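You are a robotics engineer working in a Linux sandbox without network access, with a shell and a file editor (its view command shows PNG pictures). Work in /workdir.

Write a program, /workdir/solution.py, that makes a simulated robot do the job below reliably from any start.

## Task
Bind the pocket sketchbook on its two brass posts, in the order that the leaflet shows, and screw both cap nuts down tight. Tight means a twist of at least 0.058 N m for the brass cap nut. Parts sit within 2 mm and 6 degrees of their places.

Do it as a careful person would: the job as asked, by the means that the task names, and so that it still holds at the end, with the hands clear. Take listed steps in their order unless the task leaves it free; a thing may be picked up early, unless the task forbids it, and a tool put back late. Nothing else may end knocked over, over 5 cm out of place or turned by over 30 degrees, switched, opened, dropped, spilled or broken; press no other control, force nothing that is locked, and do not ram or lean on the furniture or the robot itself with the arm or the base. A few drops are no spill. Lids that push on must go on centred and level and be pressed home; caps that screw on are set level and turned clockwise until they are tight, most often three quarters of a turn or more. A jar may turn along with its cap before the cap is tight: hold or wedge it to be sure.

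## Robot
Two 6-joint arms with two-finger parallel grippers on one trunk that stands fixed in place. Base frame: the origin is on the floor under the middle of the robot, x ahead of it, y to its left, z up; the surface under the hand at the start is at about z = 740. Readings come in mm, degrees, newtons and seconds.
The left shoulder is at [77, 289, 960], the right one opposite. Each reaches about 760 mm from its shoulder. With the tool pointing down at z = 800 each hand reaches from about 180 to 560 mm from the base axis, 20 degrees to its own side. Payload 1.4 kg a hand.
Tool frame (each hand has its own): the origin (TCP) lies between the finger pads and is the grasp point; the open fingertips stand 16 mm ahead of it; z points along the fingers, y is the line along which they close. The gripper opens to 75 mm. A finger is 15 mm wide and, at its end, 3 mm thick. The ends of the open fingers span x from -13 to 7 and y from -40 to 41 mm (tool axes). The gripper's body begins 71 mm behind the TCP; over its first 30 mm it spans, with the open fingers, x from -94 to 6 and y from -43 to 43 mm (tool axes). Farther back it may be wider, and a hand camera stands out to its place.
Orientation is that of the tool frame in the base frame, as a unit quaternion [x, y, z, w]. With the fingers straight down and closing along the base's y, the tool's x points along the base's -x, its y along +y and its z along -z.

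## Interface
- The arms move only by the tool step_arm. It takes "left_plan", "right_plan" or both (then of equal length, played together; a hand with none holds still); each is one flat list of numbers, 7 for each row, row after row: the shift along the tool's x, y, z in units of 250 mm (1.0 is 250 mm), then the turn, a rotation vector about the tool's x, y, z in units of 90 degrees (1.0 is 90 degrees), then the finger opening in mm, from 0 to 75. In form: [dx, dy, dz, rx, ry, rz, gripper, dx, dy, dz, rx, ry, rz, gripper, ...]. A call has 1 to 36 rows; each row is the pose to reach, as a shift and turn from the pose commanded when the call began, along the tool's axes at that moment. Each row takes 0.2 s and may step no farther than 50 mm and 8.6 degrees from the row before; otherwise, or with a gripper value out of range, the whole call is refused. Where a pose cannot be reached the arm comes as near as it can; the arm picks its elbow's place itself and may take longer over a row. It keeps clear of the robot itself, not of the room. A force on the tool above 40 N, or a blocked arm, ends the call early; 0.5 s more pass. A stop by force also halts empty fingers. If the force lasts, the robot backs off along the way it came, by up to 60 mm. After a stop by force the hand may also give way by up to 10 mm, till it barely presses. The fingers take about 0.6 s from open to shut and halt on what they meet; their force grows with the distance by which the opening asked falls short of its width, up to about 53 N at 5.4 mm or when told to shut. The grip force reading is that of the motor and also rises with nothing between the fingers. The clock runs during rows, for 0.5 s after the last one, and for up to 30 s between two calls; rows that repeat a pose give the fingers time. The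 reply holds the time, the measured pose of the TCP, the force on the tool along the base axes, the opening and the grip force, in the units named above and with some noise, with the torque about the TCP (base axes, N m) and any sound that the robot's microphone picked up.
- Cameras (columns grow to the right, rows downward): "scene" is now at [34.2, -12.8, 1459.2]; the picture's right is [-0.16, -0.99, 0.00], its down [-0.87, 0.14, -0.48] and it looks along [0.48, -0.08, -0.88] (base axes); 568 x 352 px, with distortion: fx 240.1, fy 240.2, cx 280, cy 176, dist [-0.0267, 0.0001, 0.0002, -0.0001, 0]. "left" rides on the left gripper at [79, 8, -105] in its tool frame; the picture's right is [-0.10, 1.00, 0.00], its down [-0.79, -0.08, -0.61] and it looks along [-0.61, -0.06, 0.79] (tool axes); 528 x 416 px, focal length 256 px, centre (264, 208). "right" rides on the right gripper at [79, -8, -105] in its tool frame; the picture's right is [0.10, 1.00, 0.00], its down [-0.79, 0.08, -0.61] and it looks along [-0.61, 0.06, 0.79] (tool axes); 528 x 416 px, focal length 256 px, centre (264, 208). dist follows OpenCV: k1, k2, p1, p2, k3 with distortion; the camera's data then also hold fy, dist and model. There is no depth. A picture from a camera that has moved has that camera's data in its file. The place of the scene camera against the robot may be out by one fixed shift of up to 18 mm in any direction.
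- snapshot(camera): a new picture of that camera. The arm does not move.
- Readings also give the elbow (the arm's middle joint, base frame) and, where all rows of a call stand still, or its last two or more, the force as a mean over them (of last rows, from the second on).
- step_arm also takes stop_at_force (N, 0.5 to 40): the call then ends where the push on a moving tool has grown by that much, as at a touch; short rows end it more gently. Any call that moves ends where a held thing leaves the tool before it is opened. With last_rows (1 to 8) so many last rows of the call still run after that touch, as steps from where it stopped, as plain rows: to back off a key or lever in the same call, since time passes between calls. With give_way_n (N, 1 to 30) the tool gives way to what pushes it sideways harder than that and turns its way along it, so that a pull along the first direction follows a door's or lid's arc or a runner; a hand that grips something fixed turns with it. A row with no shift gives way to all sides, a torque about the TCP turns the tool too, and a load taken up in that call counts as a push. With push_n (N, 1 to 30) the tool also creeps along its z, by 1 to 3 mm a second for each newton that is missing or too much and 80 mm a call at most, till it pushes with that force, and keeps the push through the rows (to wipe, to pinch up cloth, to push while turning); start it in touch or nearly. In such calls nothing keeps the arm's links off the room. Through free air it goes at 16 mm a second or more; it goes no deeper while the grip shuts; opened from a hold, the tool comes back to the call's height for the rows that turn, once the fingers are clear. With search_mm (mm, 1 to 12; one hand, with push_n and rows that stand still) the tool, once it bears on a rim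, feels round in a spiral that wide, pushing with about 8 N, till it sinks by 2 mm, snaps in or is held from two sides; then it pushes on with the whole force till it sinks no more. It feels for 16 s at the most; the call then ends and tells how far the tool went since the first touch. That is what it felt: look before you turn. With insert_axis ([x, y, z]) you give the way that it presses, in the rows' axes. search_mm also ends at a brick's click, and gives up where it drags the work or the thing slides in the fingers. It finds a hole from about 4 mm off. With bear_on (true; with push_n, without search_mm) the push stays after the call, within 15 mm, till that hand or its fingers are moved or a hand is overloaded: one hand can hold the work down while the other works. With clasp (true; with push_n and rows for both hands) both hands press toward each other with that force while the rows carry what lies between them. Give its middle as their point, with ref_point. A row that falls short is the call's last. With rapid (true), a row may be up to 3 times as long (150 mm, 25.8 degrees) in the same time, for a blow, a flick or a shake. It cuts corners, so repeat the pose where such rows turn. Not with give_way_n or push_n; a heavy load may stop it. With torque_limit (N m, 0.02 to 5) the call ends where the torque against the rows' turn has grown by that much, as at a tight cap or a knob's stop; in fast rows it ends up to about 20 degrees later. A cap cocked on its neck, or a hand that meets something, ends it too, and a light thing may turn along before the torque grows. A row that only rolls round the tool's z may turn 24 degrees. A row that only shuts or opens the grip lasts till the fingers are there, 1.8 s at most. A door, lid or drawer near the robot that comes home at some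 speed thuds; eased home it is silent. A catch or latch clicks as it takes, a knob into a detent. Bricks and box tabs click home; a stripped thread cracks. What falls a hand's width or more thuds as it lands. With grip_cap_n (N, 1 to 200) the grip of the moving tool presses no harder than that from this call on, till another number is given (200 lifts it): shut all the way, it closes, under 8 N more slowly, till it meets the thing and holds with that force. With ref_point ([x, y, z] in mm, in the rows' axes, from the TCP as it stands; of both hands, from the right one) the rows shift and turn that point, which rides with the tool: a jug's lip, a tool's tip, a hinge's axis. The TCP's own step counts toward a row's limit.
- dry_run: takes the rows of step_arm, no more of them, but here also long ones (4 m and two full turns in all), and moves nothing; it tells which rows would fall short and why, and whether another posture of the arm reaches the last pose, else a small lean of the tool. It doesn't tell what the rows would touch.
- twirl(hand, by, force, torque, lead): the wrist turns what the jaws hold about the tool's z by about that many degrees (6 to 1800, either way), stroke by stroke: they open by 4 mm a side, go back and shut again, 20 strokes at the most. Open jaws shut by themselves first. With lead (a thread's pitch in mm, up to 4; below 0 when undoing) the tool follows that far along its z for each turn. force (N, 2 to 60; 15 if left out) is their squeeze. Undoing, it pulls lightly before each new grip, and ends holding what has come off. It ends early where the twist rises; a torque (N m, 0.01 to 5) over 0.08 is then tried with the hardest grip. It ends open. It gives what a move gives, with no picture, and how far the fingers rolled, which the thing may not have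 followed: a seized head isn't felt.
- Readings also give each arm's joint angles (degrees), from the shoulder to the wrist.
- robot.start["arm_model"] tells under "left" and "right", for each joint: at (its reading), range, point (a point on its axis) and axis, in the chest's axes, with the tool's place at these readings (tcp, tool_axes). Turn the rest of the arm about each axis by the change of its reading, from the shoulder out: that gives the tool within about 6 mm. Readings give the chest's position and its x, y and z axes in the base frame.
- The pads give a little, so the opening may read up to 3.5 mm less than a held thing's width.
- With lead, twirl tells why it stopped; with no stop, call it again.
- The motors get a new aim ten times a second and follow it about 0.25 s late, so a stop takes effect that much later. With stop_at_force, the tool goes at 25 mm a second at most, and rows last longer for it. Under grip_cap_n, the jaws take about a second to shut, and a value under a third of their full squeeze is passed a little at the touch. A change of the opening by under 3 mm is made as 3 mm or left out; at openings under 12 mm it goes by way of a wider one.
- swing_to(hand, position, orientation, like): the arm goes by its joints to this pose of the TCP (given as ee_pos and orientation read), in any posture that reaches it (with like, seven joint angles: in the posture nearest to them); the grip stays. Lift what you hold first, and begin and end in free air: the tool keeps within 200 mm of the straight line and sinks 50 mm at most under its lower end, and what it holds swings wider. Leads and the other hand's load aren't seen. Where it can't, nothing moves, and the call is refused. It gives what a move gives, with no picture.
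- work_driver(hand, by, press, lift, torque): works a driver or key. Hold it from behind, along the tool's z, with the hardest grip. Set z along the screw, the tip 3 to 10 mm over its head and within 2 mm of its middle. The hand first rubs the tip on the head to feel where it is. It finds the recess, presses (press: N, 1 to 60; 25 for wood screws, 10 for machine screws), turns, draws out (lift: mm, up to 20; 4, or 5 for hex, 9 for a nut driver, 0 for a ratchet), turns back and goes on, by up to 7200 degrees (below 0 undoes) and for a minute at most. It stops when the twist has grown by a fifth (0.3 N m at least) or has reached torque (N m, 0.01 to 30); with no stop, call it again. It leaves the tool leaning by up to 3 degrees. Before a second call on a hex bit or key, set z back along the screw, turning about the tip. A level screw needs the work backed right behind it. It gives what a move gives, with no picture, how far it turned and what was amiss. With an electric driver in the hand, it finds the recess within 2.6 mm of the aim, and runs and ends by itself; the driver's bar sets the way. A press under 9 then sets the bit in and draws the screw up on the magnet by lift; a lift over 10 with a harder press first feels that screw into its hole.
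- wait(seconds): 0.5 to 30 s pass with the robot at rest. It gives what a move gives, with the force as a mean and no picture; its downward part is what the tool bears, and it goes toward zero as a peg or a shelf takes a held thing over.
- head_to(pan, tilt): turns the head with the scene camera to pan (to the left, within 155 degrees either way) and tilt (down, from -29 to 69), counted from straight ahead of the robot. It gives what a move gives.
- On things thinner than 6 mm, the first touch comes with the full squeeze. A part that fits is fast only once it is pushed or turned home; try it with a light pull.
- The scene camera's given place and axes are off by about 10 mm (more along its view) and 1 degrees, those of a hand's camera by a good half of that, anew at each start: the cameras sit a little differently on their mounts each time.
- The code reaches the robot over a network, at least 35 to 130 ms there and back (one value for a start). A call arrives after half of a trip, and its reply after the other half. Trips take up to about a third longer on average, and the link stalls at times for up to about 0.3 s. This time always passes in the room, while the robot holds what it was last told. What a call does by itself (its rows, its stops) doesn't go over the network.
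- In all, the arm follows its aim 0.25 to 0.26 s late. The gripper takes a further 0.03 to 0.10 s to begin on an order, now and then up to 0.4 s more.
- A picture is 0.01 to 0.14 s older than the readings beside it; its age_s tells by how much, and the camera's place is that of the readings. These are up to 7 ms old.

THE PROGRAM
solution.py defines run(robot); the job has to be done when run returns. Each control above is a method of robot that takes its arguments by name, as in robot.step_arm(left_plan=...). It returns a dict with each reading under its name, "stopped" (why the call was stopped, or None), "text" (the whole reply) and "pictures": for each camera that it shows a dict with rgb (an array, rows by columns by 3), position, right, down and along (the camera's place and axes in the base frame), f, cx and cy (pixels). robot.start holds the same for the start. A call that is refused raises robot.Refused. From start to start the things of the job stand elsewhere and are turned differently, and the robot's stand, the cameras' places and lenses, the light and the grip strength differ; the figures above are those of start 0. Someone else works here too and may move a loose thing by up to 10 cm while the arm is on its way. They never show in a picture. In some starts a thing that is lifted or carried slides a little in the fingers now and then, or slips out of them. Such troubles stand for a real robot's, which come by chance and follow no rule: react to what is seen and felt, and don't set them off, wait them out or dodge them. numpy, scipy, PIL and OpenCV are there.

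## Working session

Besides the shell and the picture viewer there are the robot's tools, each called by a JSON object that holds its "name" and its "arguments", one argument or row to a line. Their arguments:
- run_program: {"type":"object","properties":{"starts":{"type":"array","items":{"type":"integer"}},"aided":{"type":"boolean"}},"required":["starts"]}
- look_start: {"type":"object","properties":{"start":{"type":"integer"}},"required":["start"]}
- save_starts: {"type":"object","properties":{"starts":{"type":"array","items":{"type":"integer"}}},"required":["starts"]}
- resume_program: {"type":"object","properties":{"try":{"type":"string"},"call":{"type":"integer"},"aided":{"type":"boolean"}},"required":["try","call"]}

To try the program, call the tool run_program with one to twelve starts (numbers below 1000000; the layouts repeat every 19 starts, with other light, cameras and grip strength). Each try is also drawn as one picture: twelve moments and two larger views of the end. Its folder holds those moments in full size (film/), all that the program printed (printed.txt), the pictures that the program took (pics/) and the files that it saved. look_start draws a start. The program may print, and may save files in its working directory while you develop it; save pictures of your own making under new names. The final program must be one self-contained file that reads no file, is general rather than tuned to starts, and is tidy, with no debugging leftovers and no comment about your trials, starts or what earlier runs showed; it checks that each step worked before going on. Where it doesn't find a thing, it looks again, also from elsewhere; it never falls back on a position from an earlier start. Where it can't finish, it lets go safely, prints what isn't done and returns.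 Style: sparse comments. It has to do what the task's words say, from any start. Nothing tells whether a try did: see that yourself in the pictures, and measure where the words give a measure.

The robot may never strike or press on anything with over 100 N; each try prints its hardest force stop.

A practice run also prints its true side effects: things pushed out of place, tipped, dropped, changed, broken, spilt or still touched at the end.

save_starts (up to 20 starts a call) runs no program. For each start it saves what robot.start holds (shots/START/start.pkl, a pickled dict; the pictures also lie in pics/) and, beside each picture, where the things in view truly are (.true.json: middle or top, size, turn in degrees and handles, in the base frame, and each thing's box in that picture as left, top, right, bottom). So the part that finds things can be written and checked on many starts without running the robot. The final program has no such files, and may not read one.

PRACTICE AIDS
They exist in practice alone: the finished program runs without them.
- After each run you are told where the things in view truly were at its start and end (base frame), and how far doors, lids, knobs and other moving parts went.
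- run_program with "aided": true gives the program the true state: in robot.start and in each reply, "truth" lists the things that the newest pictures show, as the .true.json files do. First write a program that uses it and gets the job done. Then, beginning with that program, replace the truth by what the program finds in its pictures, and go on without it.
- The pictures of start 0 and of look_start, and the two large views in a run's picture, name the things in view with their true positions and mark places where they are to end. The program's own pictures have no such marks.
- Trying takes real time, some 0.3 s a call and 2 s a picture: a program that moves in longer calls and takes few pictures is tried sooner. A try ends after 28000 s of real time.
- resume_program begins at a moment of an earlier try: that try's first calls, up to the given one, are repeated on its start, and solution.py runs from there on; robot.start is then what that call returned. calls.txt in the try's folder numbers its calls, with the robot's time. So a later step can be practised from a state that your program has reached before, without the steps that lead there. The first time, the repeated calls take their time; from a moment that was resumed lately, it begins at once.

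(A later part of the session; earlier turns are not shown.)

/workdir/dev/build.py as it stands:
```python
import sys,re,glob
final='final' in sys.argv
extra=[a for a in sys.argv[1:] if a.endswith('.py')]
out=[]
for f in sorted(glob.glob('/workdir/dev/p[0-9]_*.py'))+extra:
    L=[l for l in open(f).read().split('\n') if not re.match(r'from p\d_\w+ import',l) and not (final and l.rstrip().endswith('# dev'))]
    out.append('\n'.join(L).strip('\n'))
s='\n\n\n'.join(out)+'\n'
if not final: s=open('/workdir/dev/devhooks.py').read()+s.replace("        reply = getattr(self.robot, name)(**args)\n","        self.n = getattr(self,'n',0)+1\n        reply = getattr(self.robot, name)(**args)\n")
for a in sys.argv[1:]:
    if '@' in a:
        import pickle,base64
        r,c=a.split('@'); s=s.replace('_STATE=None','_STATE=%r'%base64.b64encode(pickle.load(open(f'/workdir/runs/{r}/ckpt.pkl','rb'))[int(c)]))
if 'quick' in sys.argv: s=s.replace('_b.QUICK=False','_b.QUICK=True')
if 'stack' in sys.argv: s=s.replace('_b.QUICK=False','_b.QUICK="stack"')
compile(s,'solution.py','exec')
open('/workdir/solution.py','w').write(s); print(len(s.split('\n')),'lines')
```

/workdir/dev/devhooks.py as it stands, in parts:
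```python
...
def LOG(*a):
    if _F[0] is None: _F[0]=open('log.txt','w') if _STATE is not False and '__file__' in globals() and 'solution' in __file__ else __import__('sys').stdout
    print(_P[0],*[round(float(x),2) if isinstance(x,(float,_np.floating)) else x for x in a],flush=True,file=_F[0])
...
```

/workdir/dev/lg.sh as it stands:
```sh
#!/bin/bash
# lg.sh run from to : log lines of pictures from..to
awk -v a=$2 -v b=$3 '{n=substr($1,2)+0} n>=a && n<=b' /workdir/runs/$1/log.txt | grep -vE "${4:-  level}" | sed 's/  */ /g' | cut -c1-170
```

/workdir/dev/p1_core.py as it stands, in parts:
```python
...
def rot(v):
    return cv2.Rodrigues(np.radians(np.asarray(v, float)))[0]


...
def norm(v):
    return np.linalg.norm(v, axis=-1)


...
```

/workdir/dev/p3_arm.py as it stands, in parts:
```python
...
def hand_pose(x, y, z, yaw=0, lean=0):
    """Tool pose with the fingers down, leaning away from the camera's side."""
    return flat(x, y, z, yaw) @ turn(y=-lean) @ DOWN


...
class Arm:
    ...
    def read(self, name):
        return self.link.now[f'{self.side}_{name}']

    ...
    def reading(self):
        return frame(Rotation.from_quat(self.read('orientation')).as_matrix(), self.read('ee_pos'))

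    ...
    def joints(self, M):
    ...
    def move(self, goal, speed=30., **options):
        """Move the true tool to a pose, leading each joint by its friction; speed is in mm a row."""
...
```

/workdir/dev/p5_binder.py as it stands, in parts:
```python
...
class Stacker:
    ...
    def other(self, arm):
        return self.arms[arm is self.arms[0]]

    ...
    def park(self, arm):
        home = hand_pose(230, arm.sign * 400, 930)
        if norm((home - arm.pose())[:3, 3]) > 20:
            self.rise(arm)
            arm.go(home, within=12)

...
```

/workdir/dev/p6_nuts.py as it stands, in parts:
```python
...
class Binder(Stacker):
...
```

{"name": "run_program", "arguments": {
  "starts": [2,5,8,10,11,13,14,15,16,17,18,19],
  "aided": true
}}

```text
start 2: the program ran to its end; ended at 1263 s after 628 calls; force stops 0; side effects: none; picture: runs/035_start2/film.png
truly, at the start (base frame, mm): sketchbook back middle [397.0, 15.0, 762.0], turned 14.0 degrees; black page block middle [481.0, -365.0, 759.0], turned 0.0 degrees; orange divider middle [481.0, 310.0, 756.0], turned 9.0 degrees; kraft page block middle [462.0, 393.0, 759.0], turned 9.0 degrees; pink divider middle [486.0, -280.0, 756.0], turned 0.0 degrees; white page block middle [484.0, -195.0, 759.0], turned 180.0 degrees; painted cover middle [491.0, 226.0, 757.0], turned 9.0 degrees; brass cap nut middle [370.0, 283.0, 752.0], turned 169.0 degrees; brass cap nut middle [352.0, -369.0, 752.0], turned -145.0 degrees; pages board middle [452.0, -280.0, 747.0], turned -90.0 degrees; cover board middle [448.0, 305.0, 747.0], turned -81.0 degrees
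truly, at the end (base frame, mm): sketchbook back middle [330.0, 43.0, 762.0], turned 102.0 degrees; black page block middle [330.0, 42.0, 748.0], turned 102.0 degrees; orange divider middle [329.0, 47.0, 753.0], turned 102.0 degrees; kraft page block middle [330.0, 42.0, 759.0], turned 102.0 degrees; pink divider middle [329.0, 47.0, 764.0], turned 102.0 degrees; white page block middle [330.0, 42.0, 770.0], turned 102.0 degrees; painted cover middle [330.0, 43.0, 776.0], turned 102.0 degrees; brass cap nut middle [327.0, -28.0, 784.0], turned -140.0 degrees; brass cap nut middle [360.0, -21.0, 783.0], turned 29.0 degrees; cover board middle [448.0, 305.0, 747.0], turned -81.0 degrees; pages board middle [452.0, -280.0, 747.0], turned -90.0 degrees
A nut is down on the cover and tight at 0.41 N m.
A nut is down on the cover and tight at 0.39 N m.
The sketchbook is bound.

start 5: the program ran to its end; ended at 1353 s after 661 calls; force stops 0; side effects: none; picture: runs/035_start5/film.png
truly, at the start (base frame, mm): sketchbook back middle [430.0, 43.0, 762.0], turned 55.0 degrees; black page block middle [381.0, -365.0, 759.0], turned 0.0 degrees; orange divider middle [398.0, 320.0, 756.0], turned 2.0 degrees; kraft page block middle [389.0, 404.0, 759.0], turned 2.0 degrees; pink divider middle [386.0, -280.0, 756.0], turned 0.0 degrees; white page block middle [384.0, -195.0, 759.0], turned 180.0 degrees; painted cover middle [397.0, 234.0, 757.0], turned 2.0 degrees; brass cap nut middle [292.0, 366.0, 752.0], turned 4.0 degrees; brass cap nut middle [271.0, -242.0, 752.0], turned 124.0 degrees; cover board middle [364.0, 318.0, 747.0], turned -88.0 degrees; pages board middle [352.0, -280.0, 747.0], turned -90.0 degrees; binding leaflet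 middle [674.0, 63.0, 873.0], turned -84.0 degrees
truly, at the end (base frame, mm): sketchbook back middle [347.0, 62.0, 762.0], turned 99.0 degrees; black page block middle [348.0, 60.0, 748.0], turned 99.0 degrees; orange divider middle [347.0, 65.0, 753.0], turned 99.0 degrees; kraft page block middle [348.0, 60.0, 759.0], turned 99.0 degrees; pink divider middle [347.0, 65.0, 764.0], turned 99.0 degrees; white page block middle [348.0, 60.0, 770.0], turned 99.0 degrees; painted cover middle [347.0, 61.0, 776.0], turned 99.0 degrees; brass cap nut middle [341.0, -9.0, 784.0], turned 59.0 degrees; brass cap nut middle [375.0, -4.0, 784.0], turned -80.0 degrees; cover board middle [364.0, 318.0, 747.0], turned -88.0 degrees; pages board middle [352.0, -280.0, 747.0], turned -90.0 degrees
A nut is down on the cover and tight at 0.38 N m.
A nut is down on the cover and tight at 0.40 N m.
The sketchbook is bound.

start 8: the program ran to its end; ended at 1397 s after 700 calls; force stops 0; side effects: none; picture: runs/035_start8/film.png
truly, at the start (base frame, mm): sketchbook back middle [524.0, 37.0, 762.0], turned 24.0 degrees; black page block middle [531.0, -365.0, 759.0], turned 0.0 degrees; orange divider middle [521.0, 306.0, 756.0], turned -2.0 degrees; kraft page block middle [519.0, 391.0, 759.0], turned -2.0 degrees; pink divider middle [536.0, -280.0, 756.0], turned 0.0 degrees; white page block middle [534.0, -195.0, 759.0], turned 180.0 degrees; painted cover middle [514.0, 221.0, 757.0], turned -2.0 degrees; brass cap nut middle [408.0, 250.0, 752.0], turned -15.0 degrees; brass cap nut middle [534.0, -474.0, 746.0], turned 126.0 degrees; cover board middle [487.0, 307.0, 747.0], turned -92.0 degrees; pages board middle [502.0, -280.0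, 747.0], turned -90.0 degrees
truly, at the end (base frame, mm): sketchbook back middle [383.0, 49.0, 762.0], turned 91.0 degrees; black page block middle [383.0, 47.0, 748.0], turned 91.0 degrees; orange divider middle [383.0, 53.0, 753.0], turned 91.0 degrees; kraft page block middle [383.0, 47.0, 759.0], turned 91.0 degrees; pink divider middle [383.0, 53.0, 764.0], turned 91.0 degrees; white page block middle [383.0, 47.0, 770.0], turned 91.0 degrees; painted cover middle [383.0, 49.0, 776.0], turned 91.0 degrees; brass cap nut middle [367.0, -20.0, 784.0], turned 31.0 degrees; brass cap nut middle [401.0, -20.0, 783.0], turned -16.0 degrees; cover board middle [487.0, 307.0, 747.0], turned -92.0 degrees; pages board middle [502.0, -280.0, 747.0], turned -90.0 degrees
A nut is down on the cover and tight at 0.35 N m.
A nut is down on the cover and tight at 0.35 N m.
The sketchbook is bound.

start 10: the program ran to its end; ended at 1456 s after 722 calls; force stops 0; side effects: none; picture: runs/035_start10/film.png
truly, at the start (base frame, mm): sketchbook back middle [366.0, 22.0, 762.0], turned -31.0 degrees; black page block middle [381.0, -365.0, 759.0], turned 0.0 degrees; orange divider middle [417.0, 282.0, 756.0], turned -2.0 degrees; kraft page block middle [415.0, 367.0, 759.0], turned -2.0 degrees; pink divider middle [386.0, -280.0, 756.0], turned 0.0 degrees; white page block middle [384.0, -195.0, 759.0], turned 180.0 degrees; painted cover middle [409.0, 197.0, 757.0], turned -2.0 degrees; brass cap nut middle [225.0, 266.0, 749.0], turned 144.0 degrees; brass cap nut middle [256.0, -357.0, 752.0], turned -33.0 degrees; cover board middle [383.0, 283.0, 747.0], turned -92.0 degrees; pages board middle [352.0, -280.0, 747.0], turned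 -90.0 degrees; binding leaflet middle [682.0, 26.0, 873.0], turned -98.0 degrees
truly, at the end (base frame, mm): sketchbook back middle [312.0, 35.0, 762.0], turned 106.0 degrees; black page block middle [313.0, 33.0, 748.0], turned 106.0 degrees; orange divider middle [311.0, 39.0, 753.0], turned 106.0 degrees; kraft page block middle [312.0, 33.0, 759.0], turned 106.0 degrees; pink divider middle [311.0, 39.0, 764.0], turned 106.0 degrees; white page block middle [313.0, 33.0, 770.0], turned 106.0 degrees; painted cover middle [312.0, 35.0, 776.0], turned 106.0 degrees; brass cap nut middle [315.0, -36.0, 784.0], turned -42.0 degrees; brass cap nut middle [347.0, -26.0, 784.0], turned -65.0 degrees; pages board middle [352.0, -280.0, 747.0], turned -90.0 degrees; cover board middle [383.0, 283.0, 747.0], turned -92.0 degrees
A nut is down on the cover and tight at 0.36 N m.
A nut is down on the cover and tight at 0.33 N m.
The sketchbook is bound.

start 11: the program ran to its end; ended at 1366 s after 663 calls; force stops 0; side effects: none; picture: runs/035_start11/film.png
truly, at the start (base frame, mm): sketchbook back middle [430.0, 48.0, 762.0], turned 151.0 degrees; black page block middle [481.0, -365.0, 759.0], turned 0.0 degrees; orange divider middle [483.0, 287.0, 756.0], turned 0.0 degrees; kraft page block middle [476.0, 372.0, 759.0], turned 0.0 degrees; pink divider middle [486.0, -280.0, 756.0], turned 0.0 degrees; white page block middle [484.0, -195.0, 759.0], turned 180.0 degrees; painted cover middle [479.0, 202.0, 757.0], turned 0.0 degrees; brass cap nut middle [326.0, 333.0, 752.0], turned -39.0 degrees; brass cap nut middle [499.0, -448.0, 746.0], turned -39.0 degrees; pages board middle [452.0, -280.0, 747.0], turned -90.0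 degrees; cover board middle [449.0, 287.0, 747.0], turned -90.0 degrees
truly, at the end (base frame, mm): sketchbook back middle [343.0, -48.0, 762.0], turned -95.0 degrees; black page block middle [343.0, -47.0, 748.0], turned -95.0 degrees; orange divider middle [342.0, -52.0, 753.0], turned -95.0 degrees; kraft page block middle [343.0, -46.0, 759.0], turned -95.0 degrees; pink divider middle [342.0, -52.0, 764.0], turned -95.0 degrees; white page block middle [343.0, -46.0, 770.0], turned -94.0 degrees; painted cover middle [343.0, -48.0, 776.0], turned -94.0 degrees; brass cap nut middle [366.0, 19.0, 784.0], turned 146.0 degrees; brass cap nut middle [332.0, 22.0, 783.0], turned -39.0 degrees; pages board middle [452.0, -280.0, 747.0], turned -90.0 degrees; cover board middle [449.0, 287.0, 747.0], turned -90.0 degrees
A nut is down on the cover and tight at 0.32 N m.
A nut is down on the cover and tight at 0.41 N m.
The sketchbook is bound.

start 13: the program ran to its end; ended at 1302 s after 687 calls; force stops 11, the hardest at 40 N; side effects: none; picture: runs/035_start13/film.png
truly, at the start (base frame, mm): sketchbook back middle [455.0, -66.0, 762.0], turned 16.0 degrees; black page block middle [531.0, -365.0, 759.0], turned 0.0 degrees; orange divider middle [532.0, 301.0, 756.0], turned 12.0 degrees; kraft page block middle [509.0, 383.0, 759.0], turned 12.0 degrees; pink divider middle [536.0, -280.0, 756.0], turned 0.0 degrees; white page block middle [534.0, -195.0, 759.0], turned 180.0 degrees; painted cover middle [545.0, 217.0, 757.0], turned 12.0 degrees; brass cap nut middle [406.0, 164.0, 752.0], turned -98.0 degrees; brass cap nut middle [571.0, -438.0, 746.0], turned -101.0 degrees; pages board middle [502.0, -280.0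, 747.0], turned -90.0 degrees; cover board middle [499.0, 294.0, 747.0], turned -78.0 degrees
truly, at the end (base frame, mm): sketchbook back middle [425.0, 20.0, 762.0], turned 10.0 degrees; black page block middle [423.0, 19.0, 748.0], turned 10.0 degrees; orange divider middle [429.0, 20.0, 753.0], turned 10.0 degrees; kraft page block middle [424.0, 18.0, 759.0], turned 9.0 degrees; pink divider middle [429.0, 19.0, 764.0], turned 9.0 degrees; white page block middle [424.0, 18.0, 769.0], turned 9.0 degrees; painted cover middle [425.0, 19.0, 775.0], turned 10.0 degrees; brass cap nut middle [354.0, 25.0, 788.0], turned 140.0 degrees; brass cap nut middle [571.0, -438.0, 746.0], turned -101.0 degrees; pages board middle [502.0, -280.0, 747.0], turned -90.0 degrees; cover board middle [499.0, 294.0, 747.0], turned -78.0 degrees
Taking a new look, as the right arm was stopped: stopped in row 3 (right hand): the force on the tool passed its limit at 40 N (the readings are from after the stop); the commanded pose is now the measured one.
Taking a new look, as the right arm was stopped: stopped in row 4 (right hand): the force on the tool passed its limit at 40 N (the readings are from after the stop); the commanded pose is now the measured one.
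Taking a new look, as the right arm was stopped: stopped in row 5 (right hand): the force on the tool passed its limit at 40 N (the readings are from after the stop); the commanded pose is now the measured one.
Taking a new look, as the right arm was stopped: stopped in row 5 (right hand): the force on the tool passed its limit at 40 N (the readings are from after the stop); the commanded pose is now the measured one.
Taking a new look, as the right arm was stopped: stopped in row 3 (right hand): the force on the tool passed its limit at 40 N (the readings are from after the stop); the commanded pose is now the measured one.
Taking a new look, as the right arm was stopped: stopped in row 2 (right hand): the force on the tool passed its limit at 40 N (the readings are from after the stop); the commanded pose is now the measured one.
Taking a new look, as the right arm does not reach its goal.
Taking a new look, as the right arm was stopped: stopped in row 12 (right hand): the force on the tool passed its limit at 40 N (the readings are from after the stop); the commanded pose is now the measured one.
Taking a new look, as the right arm was stopped: stopped in row 6 (right hand): the force on the tool passed its limit at 40 N (the readings are from after the stop); the commanded pose is now the measured one.
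Taking a new look, as the right arm was stopped: stopped in row 14 (right hand): the force on the tool passed its limit at 40 N (the readings are from after the stop); the commanded pose is now the measured one.
Taking a new look, as the right arm was stopped: stopped in row 2 (right hand): the force on the tool passed its limit at 40 N (the readings are from after the stop); the commanded pose is now the measured one.
Taking a new look, as the right arm was stopped: stopped in row 15 (right hand): the force on the tool passed its limit at 40 N (the readings are from after the stop); the commanded pose is now the measured one.
Not done: 2 of the 2 nuts not tight.

start 14: the program ran to its end; ended at 1352 s after 669 calls; force stops 0; side effects: none; picture: runs/035_start14/film.png
truly, at the start (base frame, mm): sketchbook back middle [423.0, 17.0, 762.0], turned -42.0 degrees; black page block middle [431.0, -365.0, 759.0], turned 0.0 degrees; orange divider middle [425.0, 283.0, 756.0], turned -9.0 degrees; kraft page block middle [433.0, 368.0, 759.0], turned -9.0 degrees; pink divider middle [436.0, -280.0, 756.0], turned 0.0 degrees; white page block middle [434.0, -195.0, 759.0], turned -180.0 degrees; painted cover middle [408.0, 200.0, 757.0], turned -9.0 degrees; brass cap nut middle [302.0, 272.0, 752.0], turned -144.0 degrees; brass cap nut middle [352.0, -120.0, 746.0], turned -26.0 degrees; pages board middle [402.0, -280.0, 747.0], turned -90.0 degrees; cover board middle [391.0, 288.0, 747.0], turned -99.0 degrees; binding leaflet middle [693.0, 22.0, 873.0], turned -90.0 degrees
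truly, at the end (base frame, mm): sketchbook back middle [324.0, 64.0, 762.0], turned 101.0 degrees; black page block middle [324.0, 62.0, 748.0], turned 101.0 degrees; orange divider middle [323.0, 68.0, 753.0], turned 101.0 degrees; kraft page block middle [325.0, 62.0, 759.0], turned 101.0 degrees; pink divider middle [324.0, 68.0, 764.0], turned 101.0 degrees; white page block middle [325.0, 62.0, 770.0], turned 101.0 degrees; painted cover middle [324.0, 63.0, 776.0], turned 101.0 degrees; brass cap nut middle [321.0, -7.0, 784.0], turned 30.0 degrees; brass cap nut middle [354.0, -1.0, 784.0], turned 170.0 degrees; cover board middle [391.0, 289.0, 747.0], turned -99.0 degrees; pages board middle [402.0, -280.0, 747.0], turned -90.0 degrees
A nut is down on the cover and tight at 0.28 N m.
A nut is down on the cover and tight at 0.33 N m.
The sketchbook is bound.

start 15: the program ran to its end; ended at 1379 s after 688 calls; force stops 0; side effects: none; picture: runs/035_start15/film.png
truly, at the start (base frame, mm): sketchbook back middle [503.0, -104.0, 762.0], turned 46.0 degrees; black page block middle [531.0, -465.0, 759.0], turned 0.0 degrees; orange divider middle [536.0, 187.0, 756.0], turned -9.0 degrees; kraft page block middle [544.0, 272.0, 759.0], turned -9.0 degrees; pink divider middle [536.0, -380.0, 756.0], turned 0.0 degrees; white page block middle [534.0, -295.0, 759.0], turned 180.0 degrees; painted cover middle [518.0, 104.0, 757.0], turned -9.0 degrees; brass cap nut middle [427.0, 307.0, 752.0], turned 88.0 degrees; brass cap nut middle [552.0, -232.0, 746.0], turned -48.0 degrees; cover board middle [502.0, 192.0, 747.0], turned -99.0 degrees; pages board middle [502.0, -380.0, 747.0], turned -90.0 degrees
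truly, at the end (base frame, mm): sketchbook back middle [369.0, -31.0, 762.0], turned -90.0 degrees; black page block middle [369.0, -30.0, 748.0], turned -90.0 degrees; orange divider middle [369.0, -35.0, 753.0], turned -90.0 degrees; kraft page block middle [369.0, -30.0, 759.0], turned -90.0 degrees; pink divider middle [369.0, -35.0, 764.0], turned -89.0 degrees; white page block middle [369.0, -29.0, 770.0], turned -89.0 degrees; painted cover middle [369.0, -31.0, 776.0], turned -89.0 degrees; brass cap nut middle [386.0, 38.0, 784.0], turned 47.0 degrees; brass cap nut middle [352.0, 38.0, 783.0], turned 164.0 degrees; pages board middle [502.0, -380.0, 747.0], turned -90.0 degrees; cover board middle [502.0, 192.0, 747.0], turned -99.0 degrees
A nut is down on the cover and tight at 0.34 N m.
A nut is down on the cover and tight at 0.31 N m.
The sketchbook is bound.

start 16: the program ran to its end; ended at 1493 s after 747 calls; force stops 0; side effects: none; picture: runs/035_start16/film.png
truly, at the start (base frame, mm): sketchbook back middle [548.0, -117.0, 762.0], turned 131.0 degrees; black page block middle [531.0, -465.0, 759.0], turned 0.0 degrees; orange divider middle [550.0, 184.0, 756.0], turned 2.0 degrees; kraft page block middle [543.0, 269.0, 759.0], turned 2.0 degrees; pink divider middle [536.0, -380.0, 756.0], turned 0.0 degrees; white page block middle [534.0, -295.0, 759.0], turned 180.0 degrees; painted cover middle [549.0, 99.0, 757.0], turned 2.0 degrees; brass cap nut middle [393.0, 141.0, 752.0], turned -39.0 degrees; brass cap nut middle [529.0, -222.0, 746.0], turned 89.0 degrees; cover board middle [516.0, 184.0, 747.0], turned -88.0 degrees; pages board middle [502.0, -380.0, 747.0], turned -90.0 degrees
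truly, at the end (base frame, mm): sketchbook back middle [389.0, -29.0, 762.0], turned -89.0 degrees; black page block middle [389.0, -28.0, 748.0], turned -89.0 degrees; orange divider middle [389.0, -33.0, 753.0], turned -89.0 degrees; kraft page block middle [389.0, -28.0, 759.0], turned -89.0 degrees; pink divider middle [389.0, -33.0, 764.0], turned -89.0 degrees; white page block middle [389.0, -27.0, 770.0], turned -89.0 degrees; painted cover middle [389.0, -29.0, 776.0], turned -89.0 degrees; brass cap nut middle [405.0, 40.0, 784.0], turned -49.0 degrees; brass cap nut middle [371.0, 40.0, 783.0], turned 44.0 degrees; pages board middle [502.0, -380.0, 747.0], turned -90.0 degrees; cover board middle [517.0, 184.0, 747.0], turned -89.0 degrees
Taking a new look, as the right arm was stopped: stopped in row 19 (right hand): the held thing left the tool; the commanded pose is now the measured one.
Taking a new look, as the left arm was stopped: stopped in row 8 (left hand): the held thing left the tool; the commanded pose is now the measured one.
A nut is down on the cover and tight at 0.31 N m.
A nut is down on the cover and tight at 0.30 N m.
The sketchbook is bound.

start 17: the program ran to its end; ended at 1316 s after 659 calls; force stops 0; side effects: none; picture: runs/035_start17/film.png
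truly, at the start (base frame, mm): sketchbook back middle [434.0, -45.0, 762.0], turned -112.0 degrees; black page block middle [431.0, -465.0, 759.0], turned 0.0 degrees; orange divider middle [451.0, 188.0, 756.0], turned -2.0 degrees; kraft page block middle [449.0, 274.0, 759.0], turned -2.0 degrees; pink divider middle [436.0, -380.0, 756.0], turned 0.0 degrees; white page block middle [434.0, -295.0, 759.0], turned 180.0 degrees; painted cover middle [444.0, 104.0, 757.0], turned -2.0 degrees; brass cap nut middle [325.0, 94.0, 752.0], turned 46.0 degrees; brass cap nut middle [331.0, -283.0, 752.0], turned -55.0 degrees; pages board middle [402.0, -380.0, 747.0], turned -90.0 degrees; cover board middle [417.0, 190.0, 747.0], turned -92.0 degrees; binding leaflet middle [737.0, -99.0, 873.0], turned -94.0 degrees
truly, at the end (base frame, mm): sketchbook back middle [335.0, -83.0, 762.0], turned -98.0 degrees; black page block middle [335.0, -82.0, 748.0], turned -98.0 degrees; orange divider middle [335.0, -87.0, 753.0], turned -98.0 degrees; kraft page block middle [335.0, -82.0, 759.0], turned -98.0 degrees; pink divider middle [334.0, -87.0, 764.0], turned -98.0 degrees; white page block middle [335.0, -82.0, 770.0], turned -98.0 degrees; painted cover middle [335.0, -83.0, 776.0], turned -98.0 degrees; brass cap nut middle [362.0, -17.0, 784.0], turned -33.0 degrees; brass cap nut middle [328.0, -12.0, 783.0], turned -156.0 degrees; pages board middle [402.0, -380.0, 747.0], turned -90.0 degrees; cover board middle [417.0, 190.0, 747.0], turned -92.0 degrees
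A nut is down on the cover and tight at 0.36 N m.
A nut is down on the cover and tight at 0.32 N m.
The sketchbook is bound.

start 18: the program ran to its end; ended at 1414 s after 696 calls; force stops 0; side effects: none; picture: runs/035_start18/film.png
truly, at the start (base frame, mm): sketchbook back middle [356.0, -98.0, 762.0], turned 161.0 degrees; black page block middle [431.0, -465.0, 759.0], turned 0.0 degrees; orange divider middle [421.0, 189.0, 756.0], turned -5.0 degrees; kraft page block middle [423.0, 274.0, 759.0], turned -5.0 degrees; pink divider middle [436.0, -380.0, 756.0], turned 0.0 degrees; white page block middle [434.0, -295.0, 759.0], turned 180.0 degrees; painted cover middle [410.0, 104.0, 757.0], turned -5.0 degrees; brass cap nut middle [301.0, 266.0, 752.0], turned 27.0 degrees; brass cap nut middle [314.0, -440.0, 752.0], turned -133.0 degrees; cover board middle [387.0, 192.0, 747.0], turned -95.0 degrees; pages board middle [402.0, -380.0, 747.0], turned -90.0 degrees; binding leaflet middle [691.0, -67.0, 873.0], turned -91.0 degrees
truly, at the end (base frame, mm): sketchbook back middle [330.0, -79.0, 762.0], turned -100.0 degrees; black page block middle [330.0, -77.0, 748.0], turned -100.0 degrees; orange divider middle [329.0, -82.0, 753.0], turned -100.0 degrees; kraft page block middle [330.0, -77.0, 759.0], turned -100.0 degrees; pink divider middle [329.0, -82.0, 764.0], turned -100.0 degrees; white page block middle [330.0, -77.0, 770.0], turned -100.0 degrees; painted cover middle [330.0, -78.0, 776.0], turned -100.0 degrees; brass cap nut middle [359.0, -14.0, 784.0], turned -104.0 degrees; brass cap nut middle [325.0, -8.0, 783.0], turned -141.0 degrees; pages board middle [402.0, -380.0, 747.0], turned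 -90.0 degrees; cover board middle [387.0, 192.0, 747.0], turned -95.0 degrees
A nut is down on the cover and tight at 0.35 N m.
A nut is down on the cover and tight at 0.39 N m.
The sketchbook is bound.

start 19: the program ran to its end; ended at 1767 s after 840 calls; force stops 0; side effects: none; picture: runs/035_start19/film.png
truly, at the start (base frame, mm): sketchbook back middle [506.0, -27.0, 762.0], turned 121.0 degrees; black page block middle [481.0, -415.0, 759.0], turned 0.0 degrees; orange divider middle [495.0, 270.0, 756.0], turned 2.0 degrees; kraft page block middle [487.0, 354.0, 759.0], turned 2.0 degrees; pink divider middle [486.0, -330.0, 756.0], turned 0.0 degrees; white page block middle [484.0, -245.0, 759.0], turned 180.0 degrees; painted cover middle [494.0, 185.0, 757.0], turned 2.0 degrees; brass cap nut middle [300.0, 167.0, 748.0], turned -88.0 degrees; brass cap nut middle [372.0, -216.0, 752.0], turned -91.0 degrees; pages board middle [452.0, -330.0, 747.0], turned -90.0 degrees; cover board middle [461.0, 269.0, 747.0], turned -88.0 degrees
truly, at the end (base frame, mm): sketchbook back middle [352.0, -63.0, 762.0], turned -98.0 degrees; black page block middle [352.0, -61.0, 748.0], turned -97.0 degrees; orange divider middle [351.0, -68.0, 753.0], turned -98.0 degrees; kraft page block middle [352.0, -62.0, 759.0], turned -98.0 degrees; pink divider middle [351.0, -67.0, 764.0], turned -98.0 degrees; white page block middle [352.0, -62.0, 770.0], turned -98.0 degrees; painted cover middle [352.0, -63.0, 776.0], turned -98.0 degrees; brass cap nut middle [378.0, 3.0, 784.0], turned -122.0 degrees; brass cap nut middle [344.0, 7.0, 784.0], turned -81.0 degrees; pages board middle [452.0, -330.0, 747.0], turned -90.0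 degrees; cover board middle [461.0, 269.0, 747.0], turned -88.0 degrees
Taking a new look, as the nut is not on its post.
A nut is down on the cover and tight at 0.37 N m.
A nut is down on the cover and tight at 0.34 N m.
The sketchbook is bound.
```

```bash
cd /workdir
mkdir -p dev/v035; cp dev/p*.py dev/v035/; grep -n -m1 TROUBLE runs/035_start13/log.txt; n=$(grep -m1 TROUBLE runs/035_start13/log.txt | cut -d' ' -f1 | tr -d p); dev/lg.sh 035_start13 $((n-6)) $((n+14)) xxx | grep -v found; grep -A1 TROUBLE runs/035_start13/log.txt | grep "<"
```

```text
245:p109 c325 TROUBLE the right arm was stopped: stopped in row 3 (right hand): the force on the tool passed its limit at 40 N (the readings are from after the stop); the commanded pose is now the measured one
p103 c309 held nut 0.95 20 [ 1.23 0.13 12.36] free [ 2.63 0.18 10.2 ]
p103 c309 track 0.98 140 [ 0.07 -0.01 0.43 -0.02] E [-0.33 -1.06 3.87 0.06 0.08 0.01] [-0.5, -0.1, 1.1]
p104 c311 held nut 0.9 20 [ 1.29 0.08 12.35] free [ 2.75 0.17 10.05]
p104 c311 track 0.98 137 [-0.18 0.25 0.16 -0.01] E [-0.36 -0.53 2.3 -0.13 0.11 0.04] [0.1, -0.2, 0.2]
p105 c313 held nut 0.95 19 [ 1.24 0.15 12.35] free [ 2.14 0.23 10.89]
p105 c313 track 0.97 141 [ 0.01 -0.2 0.09 -0.02] E [ 0.6 -0.54 3.89 -0.04 0.18 0.12] [0.5, 0.2, 0.2]
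p106 c315 held nut 1.0 20 [ 1.37 0.12 12.35] free [ 1.82 0.16 11.57]
p106 c315 track 0.99 136 [0.03 0.19 0.03 0.18] E [ 0.4 -0.26 -2.9 0.1 0.37 -0.17] [1.4, -0.6, 2.7]
p107 c317 held nut 1.0 19 [ 1.34 0.14 12.35] free [ 1.94 0.17 11.37]
p107 c317 book 0.67 0.64 0.86 5 [-0.01 -0.88 0.08 -0.72 -1.03 0.45]
p108 c319 held nut 1.0 20 [ 1.39 0.14 12.34] free [ 2.22 0.14 11.01]
p108 c319 book 0.94 0.97 0.71 1 [-1.06 -0.77 3.96 0.25 1.38 -0.5 ]
p108 c319 pull [ 0.28 -0.3 ] [-0.6 -0.8 3.14] [-1.3, 0.7, -1.6]
p108 c319 twist [0.06] -0.49 15.9 [1.5, -1.9, 0.4] [-0.23 -0.11 -0.55]
p109 c325 book 0.93 0.94 0.9 1 [-0.92 0.05 -0.68 -0.04 -0.63 -0.09]
p109 c325 level left [-0.07 0.63] 0.7 had [ 1.02 -3.13 4.42]
p109 c325 CKPT 325 t 628.0 02:17:29
p109 c325 HALT stopped in row 3 (right hand): the force on the tool passed its limit at 40 N (the readings are from after the stop); the commanded pose is now the measure
p109 c325 TROUBLE the right arm was stopped: stopped in row 3 (right hand): the force on the tool passed its limit at 40 N (the readings are from after the stop); the com
p109 c325 go < travel < inspect < cap_next < next_step < work
p117 c350 nuts 0.22@571,-462 0.15@280,118 0.13@301,-79 0.13@478,-187 0.10@242,360 0.09@354,-36
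p109 c325 go < travel < inspect < cap_next < next_step < work
p127 c372 go < travel < inspect < cap_next < next_step < work
p145 c417 go < travel < inspect < cap_next < next_step < work
p145 c417 go < rise < park < clear_hands < work
p145 c417 go < rise < park < clear_hands < work
p145 c417 go < rise < park < clear_hands < work
p163 c466 go < travel < inspect < cap_next < next_step < work
p183 c518 go < travel < inspect < cap_next < next_step < work
p204 c576 go < rise < travel < take_nut < cap_next < next_step < work
p224 c627 go < travel < inspect < cap_next < next_step < work
p224 c627 go < park < clear_hands < work
p244 c681 go < travel < inspect < cap_next < next_step < work
```

View /workdir/runs/035_start13/film.png

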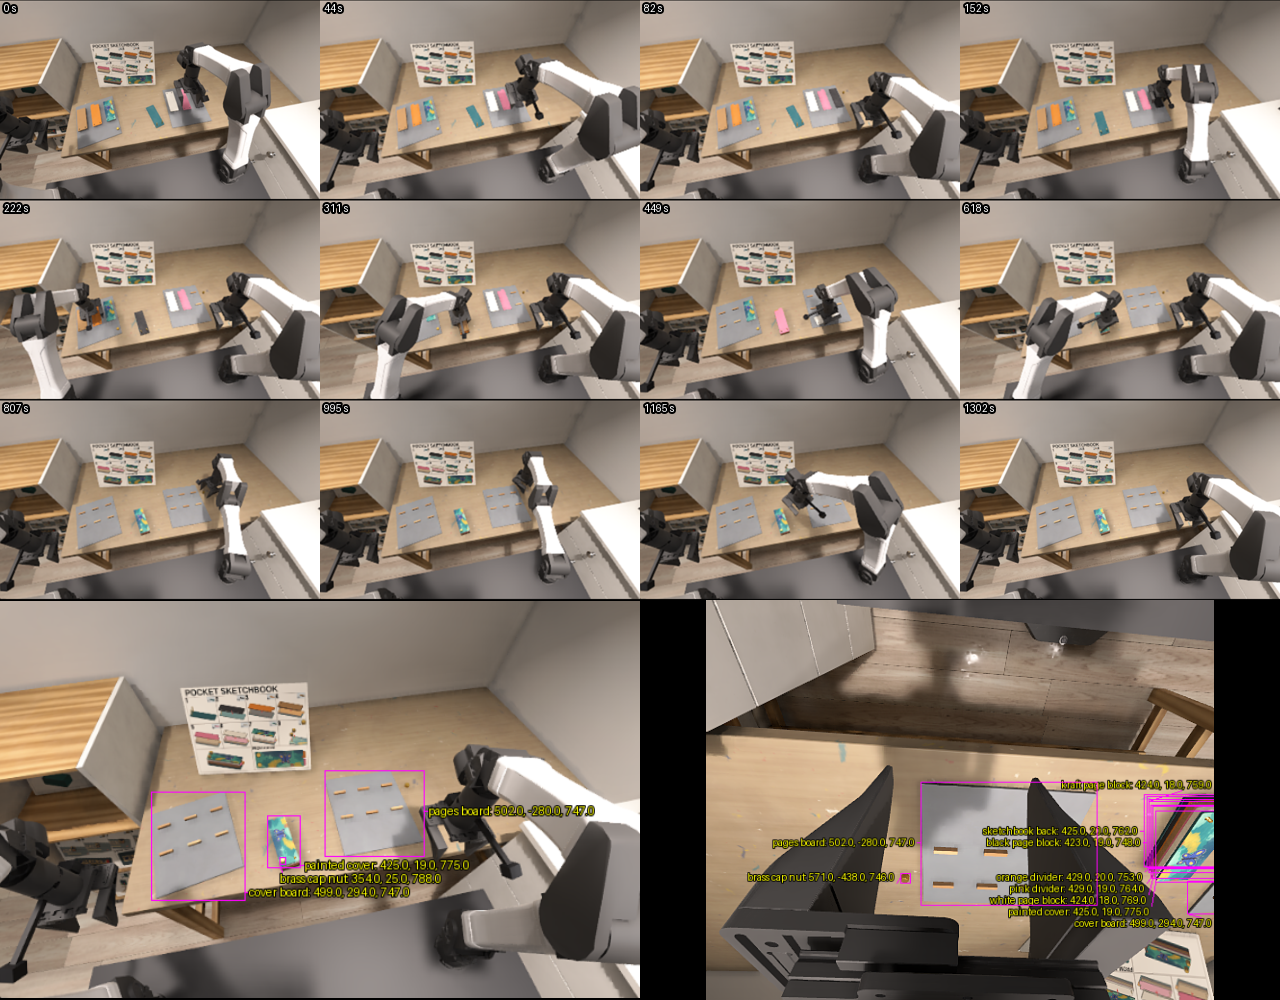

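```bash
cd /workdir; ls runs/035_start13; sed -n 322,334p runs/035_start13/calls.txt | cut -c1-420; dev/lg.sh 035_start13 180 206 "level|found" | cut -c1-130
```

```text
calls.txt
ckpt.pkl
film
film.png
log.txt
pics
printed.txt
rec.pkl
solution.py
322 624.4 s step_arm
323 626.8 s step_arm
324 628.0 s step_arm
325 628.0 s snapshot
326 632.1 s step_arm
327 633.6 s step_arm
328 634.7 s step_arm
329 640.9 s step_arm
330 642.9 s step_arm
331 644.4 s step_arm
332 646.0 s step_arm
333 650.2 s step_arm
334 652.4 s step_arm
p181 c510 nuts 0.69@569,-472 0.17@356,57 0.16@299,-79 0.16@475,-273 0.14@249,-17 0.13@353,-36
p181 c510 CKPT 510 t 973.7 02:22:17
p182 c513 sight 0.87 1.07 [ 572.53 -480.55 745.94] 8.98 4
p183 c518 sight 1.18 1.18 [ 576.78 -478.59 748.36] 5.27 3
p183 c518 HALT stopped in row 12 (right hand): the force on the tool passed its limit at 40 N (the readings are from after the sto
p183 c518 TROUBLE the right arm was stopped: stopped in row 12 (right hand): the force on the tool passed its limit at 40 N (the r
p183 c518 go < travel < inspect < cap_next < next_step < work
p191 c541 nuts 0.23@572,-463 0.13@477,-186 0.11@244,360 0.09@479,-271 0.09@512,9 0.08@482,-180
p201 c563 nuts 0.71@568,-472 0.14@583,-276 0.14@345,31 0.13@249,-17 0.12@479,-302 0.12@480,-222
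p201 c563 CKPT 563 t 1070.5 02:23:36
p202 c568 sight 0.8 0.92 [ 571.58 -481.91 746.02] 9.9 4
p203 c572 sight 1.03 1.15 [ 577.66 -480.53 746.15] 6.24 3
p204 c576 sight 1.07 1.07 [ 582.27 -479.21 748.32] 5.26 4
p204 c576 end -0.87 0.99
p204 c576 end -0.85 0.97
p204 c576 end -0.88 1.03
p204 c576 triangulated [ 575.15 -480.16 751.69]
p204 c576 inspect [ 576.82 -480.12 747.69] [0. 0. 1.] 1.04 1.04 0.56 740.0
p204 c576 HALT stopped in row 6 (right hand): the force on the tool passed its limit at 40 N (the readings are from after the stop
p204 c576 TROUBLE the right arm was stopped: stopped in row 6 (right hand): the force on the tool passed its limit at 40 N (the re
p204 c576 go < rise < travel < take_nut < cap_next < next_step < work
```

```bash
cd /workdir; ls dev/x_*; cat > dev/x_reach.py <<'E'
def run(robot):
    b = Binder(robot)
    for arm in b.arms:
        b.park(b.other(arm))
        for az in (-15 * -arm.sign,):
            def pose(bend, z, lean, roll):
                best = min(((abs(arm.joints(M)[2] - bend), r) for r in range(380, 680) for M in [hand_pose(*(arm.base + rot((0, 0, az)) @ (r, 0, 0))[:2], z, az + roll, lean)]))
                return hand_pose(*(arm.base + rot((0, 0, az)) @ (best[1], 0, 0))[:2], z, az + roll, lean), best[1]
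            for bend in (50, 40, 34, 28, 24, 20, 16):
                out = []
                for z, lean, roll, speed in ((830, 10, 0, 30), (900, 10, 0, 30), (830, 10, 40, 30), (810, 10, 0, 8), (835, 10, 0, 8)):
                    M, r = pose(bend, z, lean, roll)
                    ok = arm.move(M, speed)
                    out.append('%s r%d b%.0f F%.0f' % ('ok' if ok else 'STOP' if b.link.now['stopped'] else 'short', r, arm.joints(arm.reading())[2], norm(np.array(arm.read('wrist_force')))))
                LOG(arm.side, bend, ' | '.join(out))
            arm.move(pose(50, 900, 10, 0)[0])
E
python3 dev/build.py dev/x_reach.py
```

```text
dev/x_body.py
dev/x_fric.py
dev/x_nut1.py
dev/x_nut2.py
dev/x_nut3.py
dev/x_nut4.py
dev/x_nut5.py
dev/x_nut6.py
dev/x_nut7.py
dev/x_nut8.py
dev/x_nutpics.py
dev/x_retight.py
dev/x_stack.py
dev/x_survey.py
dev/x_thread.py
1968 lines
```

{"name": "run_program", "arguments": {
  "starts": [13,8,12],
  "aided": true
}}

```text
start 13: the program ran to its end; ended at 174 s after 74 calls; force stops 3, the hardest at 40 N; side effects: none; picture: runs/036_start13/film.png
truly, at the start (base frame, mm): sketchbook back middle [455.0, -66.0, 762.0], turned 16.0 degrees; black page block middle [531.0, -365.0, 759.0], turned 0.0 degrees; orange divider middle [532.0, 301.0, 756.0], turned 12.0 degrees; kraft page block middle [509.0, 383.0, 759.0], turned 12.0 degrees; pink divider middle [536.0, -280.0, 756.0], turned 0.0 degrees; white page block middle [534.0, -195.0, 759.0], turned 180.0 degrees; painted cover middle [545.0, 217.0, 757.0], turned 12.0 degrees; brass cap nut middle [406.0, 164.0, 752.0], turned -98.0 degrees; brass cap nut middle [571.0, -438.0, 746.0], turned -101.0 degrees; pages board middle [502.0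, -280.0, 747.0], turned -90.0 degrees; cover board middle [499.0, 294.0, 747.0], turned -78.0 degrees
truly, at the end (base frame, mm): sketchbook back middle [455.0, -66.0, 762.0], turned 16.0 degrees; black page block middle [531.0, -365.0, 759.0], turned 0.0 degrees; orange divider middle [532.0, 301.0, 756.0], turned 12.0 degrees; kraft page block middle [509.0, 383.0, 759.0], turned 12.0 degrees; pink divider middle [536.0, -280.0, 756.0], turned 0.0 degrees; white page block middle [534.0, -195.0, 759.0], turned 180.0 degrees; painted cover middle [545.0, 217.0, 757.0], turned 12.0 degrees; brass cap nut middle [406.0, 164.0, 752.0], turned -98.0 degrees; brass cap nut middle [596.0, -517.0, 746.0], turned -105.0 degrees; pages board middle [502.0, -280.0, 747.0], turned -90.0 degrees; cover board middle [499.0, 294.0, 747.0], turned -78.0 degrees

start 8: the program ran to its end; ended at 173 s after 74 calls; force stops 2, the hardest at 40 N; side effects: none; picture: runs/036_start8/film.png
truly, at the start (base frame, mm): sketchbook back middle [524.0, 37.0, 762.0], turned 24.0 degrees; black page block middle [531.0, -365.0, 759.0], turned 0.0 degrees; orange divider middle [521.0, 306.0, 756.0], turned -2.0 degrees; kraft page block middle [519.0, 391.0, 759.0], turned -2.0 degrees; pink divider middle [536.0, -280.0, 756.0], turned 0.0 degrees; white page block middle [534.0, -195.0, 759.0], turned 180.0 degrees; painted cover middle [514.0, 221.0, 757.0], turned -2.0 degrees; brass cap nut middle [408.0, 250.0, 752.0], turned -15.0 degrees; brass cap nut middle [534.0, -474.0, 746.0], turned 126.0 degrees; cover board middle [487.0, 307.0, 747.0], turned -92.0 degrees; pages board middle [502.0, -280.0, 747.0], turned -90.0 degrees
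truly, at the end (base frame, mm): sketchbook back middle [524.0, 37.0, 762.0], turned 24.0 degrees; black page block middle [531.0, -365.0, 759.0], turned 0.0 degrees; orange divider middle [521.0, 306.0, 756.0], turned -2.0 degrees; kraft page block middle [519.0, 391.0, 759.0], turned -2.0 degrees; pink divider middle [536.0, -280.0, 756.0], turned 0.0 degrees; white page block middle [534.0, -195.0, 759.0], turned 180.0 degrees; painted cover middle [514.0, 221.0, 757.0], turned -2.0 degrees; brass cap nut middle [408.0, 250.0, 752.0], turned -15.0 degrees; brass cap nut middle [534.0, -474.0, 746.0], turned 126.0 degrees; pages board middle [502.0, -280.0, 747.0], turned -90.0 degrees; cover board middle [487.0, 307.0, 747.0], turned -92.0 degrees

start 12: the program ran to its end; ended at 177 s after 74 calls; force stops 0; side effects: none; picture: runs/036_start12/film.png
truly, at the start (base frame, mm): sketchbook back middle [565.0, -42.0, 762.0], turned 144.0 degrees; black page block middle [581.0, -415.0, 759.0], turned 0.0 degrees; orange divider middle [563.0, 255.0, 756.0], turned -2.0 degrees; kraft page block middle [562.0, 340.0, 759.0], turned -2.0 degrees; pink divider middle [586.0, -330.0, 756.0], turned 0.0 degrees; white page block middle [584.0, -245.0, 759.0], turned 180.0 degrees; painted cover middle [556.0, 170.0, 757.0], turned -2.0 degrees; brass cap nut middle [396.0, 213.0, 752.0], turned 97.0 degrees; brass cap nut middle [522.0, -176.0, 746.0], turned 169.0 degrees; pages board middle [552.0, -330.0, 747.0], turned -90.0 degrees; cover board middle [529.0, 257.0, 747.0], turned -92.0 degrees
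truly, at the end (base frame, mm): sketchbook back middle [565.0, -42.0, 762.0], turned 144.0 degrees; black page block middle [581.0, -415.0, 759.0], turned 0.0 degrees; orange divider middle [563.0, 255.0, 756.0], turned -2.0 degrees; kraft page block middle [562.0, 340.0, 759.0], turned -2.0 degrees; pink divider middle [586.0, -330.0, 756.0], turned 0.0 degrees; white page block middle [584.0, -245.0, 759.0], turned 180.0 degrees; painted cover middle [556.0, 170.0, 757.0], turned -2.0 degrees; brass cap nut middle [396.0, 213.0, 752.0], turned 97.0 degrees; brass cap nut middle [522.0, -176.0, 746.0], turned 169.0 degrees; pages board middle [552.0, -330.0, 747.0], turned -90.0 degrees; cover board middle [529.0, 257.0, 747.0], turned -92.0 degrees
```

```bash
cd /workdir; cat runs/036_start*/log.txt | grep -v HALT
```

```text
 left 50 ok r472 b49 F4 | ok r449 b50 F2 | ok r473 b49 F3 | ok r477 b50 F1 | ok r471 b50 F2
 left 40 ok r490 b40 F1 | ok r467 b39 F1 | ok r490 b40 F6 | ok r494 b41 F3 | ok r489 b39 F2
 left 34 ok r499 b34 F7 | ok r476 b34 F1 | ok r499 b35 F1 | ok r503 b35 F2 | ok r497 b34 F1
 left 28 ok r506 b29 F4 | ok r484 b28 F2 | ok r507 b26 F1 | ok r510 b29 F2 | ok r505 b28 F3
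 left 24 ok r510 b25 F1 | ok r489 b24 F1 | ok r511 b25 F4 | ok r514 b24 F12 | ok r509 b24 F1
 left 20 ok r514 b21 F5 | ok r492 b19 F1 | ok r514 b21 F10 | ok r518 b18 F2 | ok r513 b20 F1
 left 16 ok r517 b18 F3 | ok r495 b17 F1 | ok r517 b15 F2 | ok r521 b15 F2 | ok r516 b14 F2
 right 50 ok r472 b50 F3 | ok r448 b50 F1 | ok r473 b49 F9 | ok r477 b50 F4 | ok r471 b50 F1
 right 40 ok r490 b39 F3 | ok r467 b41 F1 | ok r490 b40 F2 | ok r494 b40 F2 | ok r489 b40 F6
 right 34 ok r499 b35 F4 | ok r476 b34 F1 | ok r499 b33 F3 | ok r503 b35 F1 | ok r497 b34 F1
 right 28 ok r506 b29 F3 | ok r484 b27 F1 | ok r507 b28 F1 | ok r510 b29 F0 | ok r505 b28 F0
 right 24 ok r510 b24 F6 | ok r489 b22 F0 | ok r511 b24 F1 | ok r514 b25 F1 | ok r509 b25 F1
 right 20 ok r514 b21 F4 | ok r492 b20 F10 | ok r514 b19 F2 | ok r518 b19 F1 | ok r513 b21 F1
 right 16 ok r517 b18 F1 | ok r495 b16 F1 | ok r517 b15 F3 | ok r521 b13 F5 | ok r516 b17 F3
 left 50 ok r472 b50 F3 | ok r448 b51 F2 | ok r472 b50 F1 | ok r477 b50 F1 | ok r471 b50 F1
 left 40 ok r490 b40 F4 | ok r467 b39 F2 | ok r490 b39 F1 | ok r494 b41 F2 | ok r489 b40 F1
 left 34 ok r499 b35 F5 | ok r476 b34 F2 | ok r499 b35 F1 | ok r503 b34 F2 | ok r497 b33 F3
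 left 28 ok r506 b29 F1 | ok r484 b27 F1 | ok r506 b29 F3 | ok r510 b28 F1 | ok r505 b28 F2
 left 24 ok r510 b24 F3 | ok r488 b24 F2 | ok r511 b23 F1 | ok r514 b25 F1 | ok r509 b23 F11
 left 20 ok r514 b21 F7 | ok r492 b20 F1 | ok r514 b21 F1 | ok r518 b20 F0 | ok r513 b20 F4
 left 16 ok r517 b15 F4 | ok r495 b14 F1 | ok r517 b18 F10 | ok r521 b16 F3 | ok r515 b19 F3
 right 50 ok r472 b50 F3 | ok r449 b49 F2 | ok r473 b49 F3 | ok r477 b50 F4 | ok r471 b50 F1
 right 40 ok r490 b41 F4 | ok r467 b38 F10 | ok r490 b41 F2 | ok r494 b41 F9 | ok r489 b40 F0
 right 34 ok r499 b34 F10 | ok r476 b34 F12 | ok r499 b34 F3 | ok r503 b34 F9 | ok r498 b33 F2
 right 28 ok r506 b29 F6 | ok r484 b28 F2 | ok r506 b28 F2 | ok r510 b28 F2 | ok r505 b28 F3
 right 24 ok r510 b24 F5 | ok r489 b22 F2 | ok r511 b28 F2 | ok r515 b24 F10 | ok r509 b24 F5
 right 20 ok r514 b22 F9 | ok r492 b19 F5 | ok r514 b29 F1 | ok r518 b21 F12 | ok r513 b17 F4
 right 16 ok r517 b19 F11 | STOP r495 b20 F8 | STOP r517 b18 F11 | ok r521 b20 F12 | STOP r516 b19 F11
 left 50 ok r472 b50 F4 | ok r448 b50 F2 | ok r472 b51 F6 | ok r477 b50 F2 | ok r471 b50 F1
 left 40 ok r490 b40 F3 | ok r467 b40 F3 | ok r490 b40 F1 | ok r494 b40 F2 | ok r489 b39 F1
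 left 34 ok r499 b34 F3 | ok r476 b34 F2 | ok r499 b33 F1 | ok r503 b34 F7 | ok r497 b34 F3
 left 28 ok r506 b29 F5 | ok r484 b27 F7 | ok r506 b29 F2 | ok r510 b29 F3 | ok r505 b27 F3
 left 24 ok r510 b25 F10 | ok r488 b25 F2 | ok r511 b23 F5 | ok r514 b25 F9 | ok r509 b25 F4
 left 20 ok r514 b19 F7 | ok r492 b22 F3 | ok r514 b24 F6 | ok r518 b21 F13 | ok r513 b18 F7
 left 16 ok r517 b18 F29 | STOP r495 b19 F11 | ok r517 b17 F9 | ok r521 b18 F10 | STOP r515 b19 F10
 right 50 ok r472 b50 F3 | ok r449 b49 F1 | ok r473 b50 F1 | ok r477 b49 F1 | ok r471 b50 F3
 right 40 ok r490 b40 F4 | ok r467 b40 F1 | ok r490 b40 F1 | ok r494 b40 F4 | ok r489 b39 F1
 right 34 ok r499 b34 F5 | ok r476 b34 F2 | ok r499 b33 F2 | ok r503 b34 F2 | ok r498 b33 F2
 right 28 ok r506 b29 F4 | ok r484 b28 F2 | ok r507 b27 F6 | ok r510 b29 F3 | ok r505 b27 F5
 right 24 ok r510 b25 F3 | ok r489 b24 F2 | ok r511 b24 F5 | ok r515 b23 F8 | ok r509 b25 F3
 right 20 ok r514 b20 F5 | ok r492 b18 F4 | ok r514 b21 F2 | ok r518 b21 F3 | ok r513 b19 F1
 right 16 ok r517 b16 F9 | ok r495 b17 F7 | ok r517 b15 F12 | ok r521 b16 F7 | ok r516 b14 F2
```

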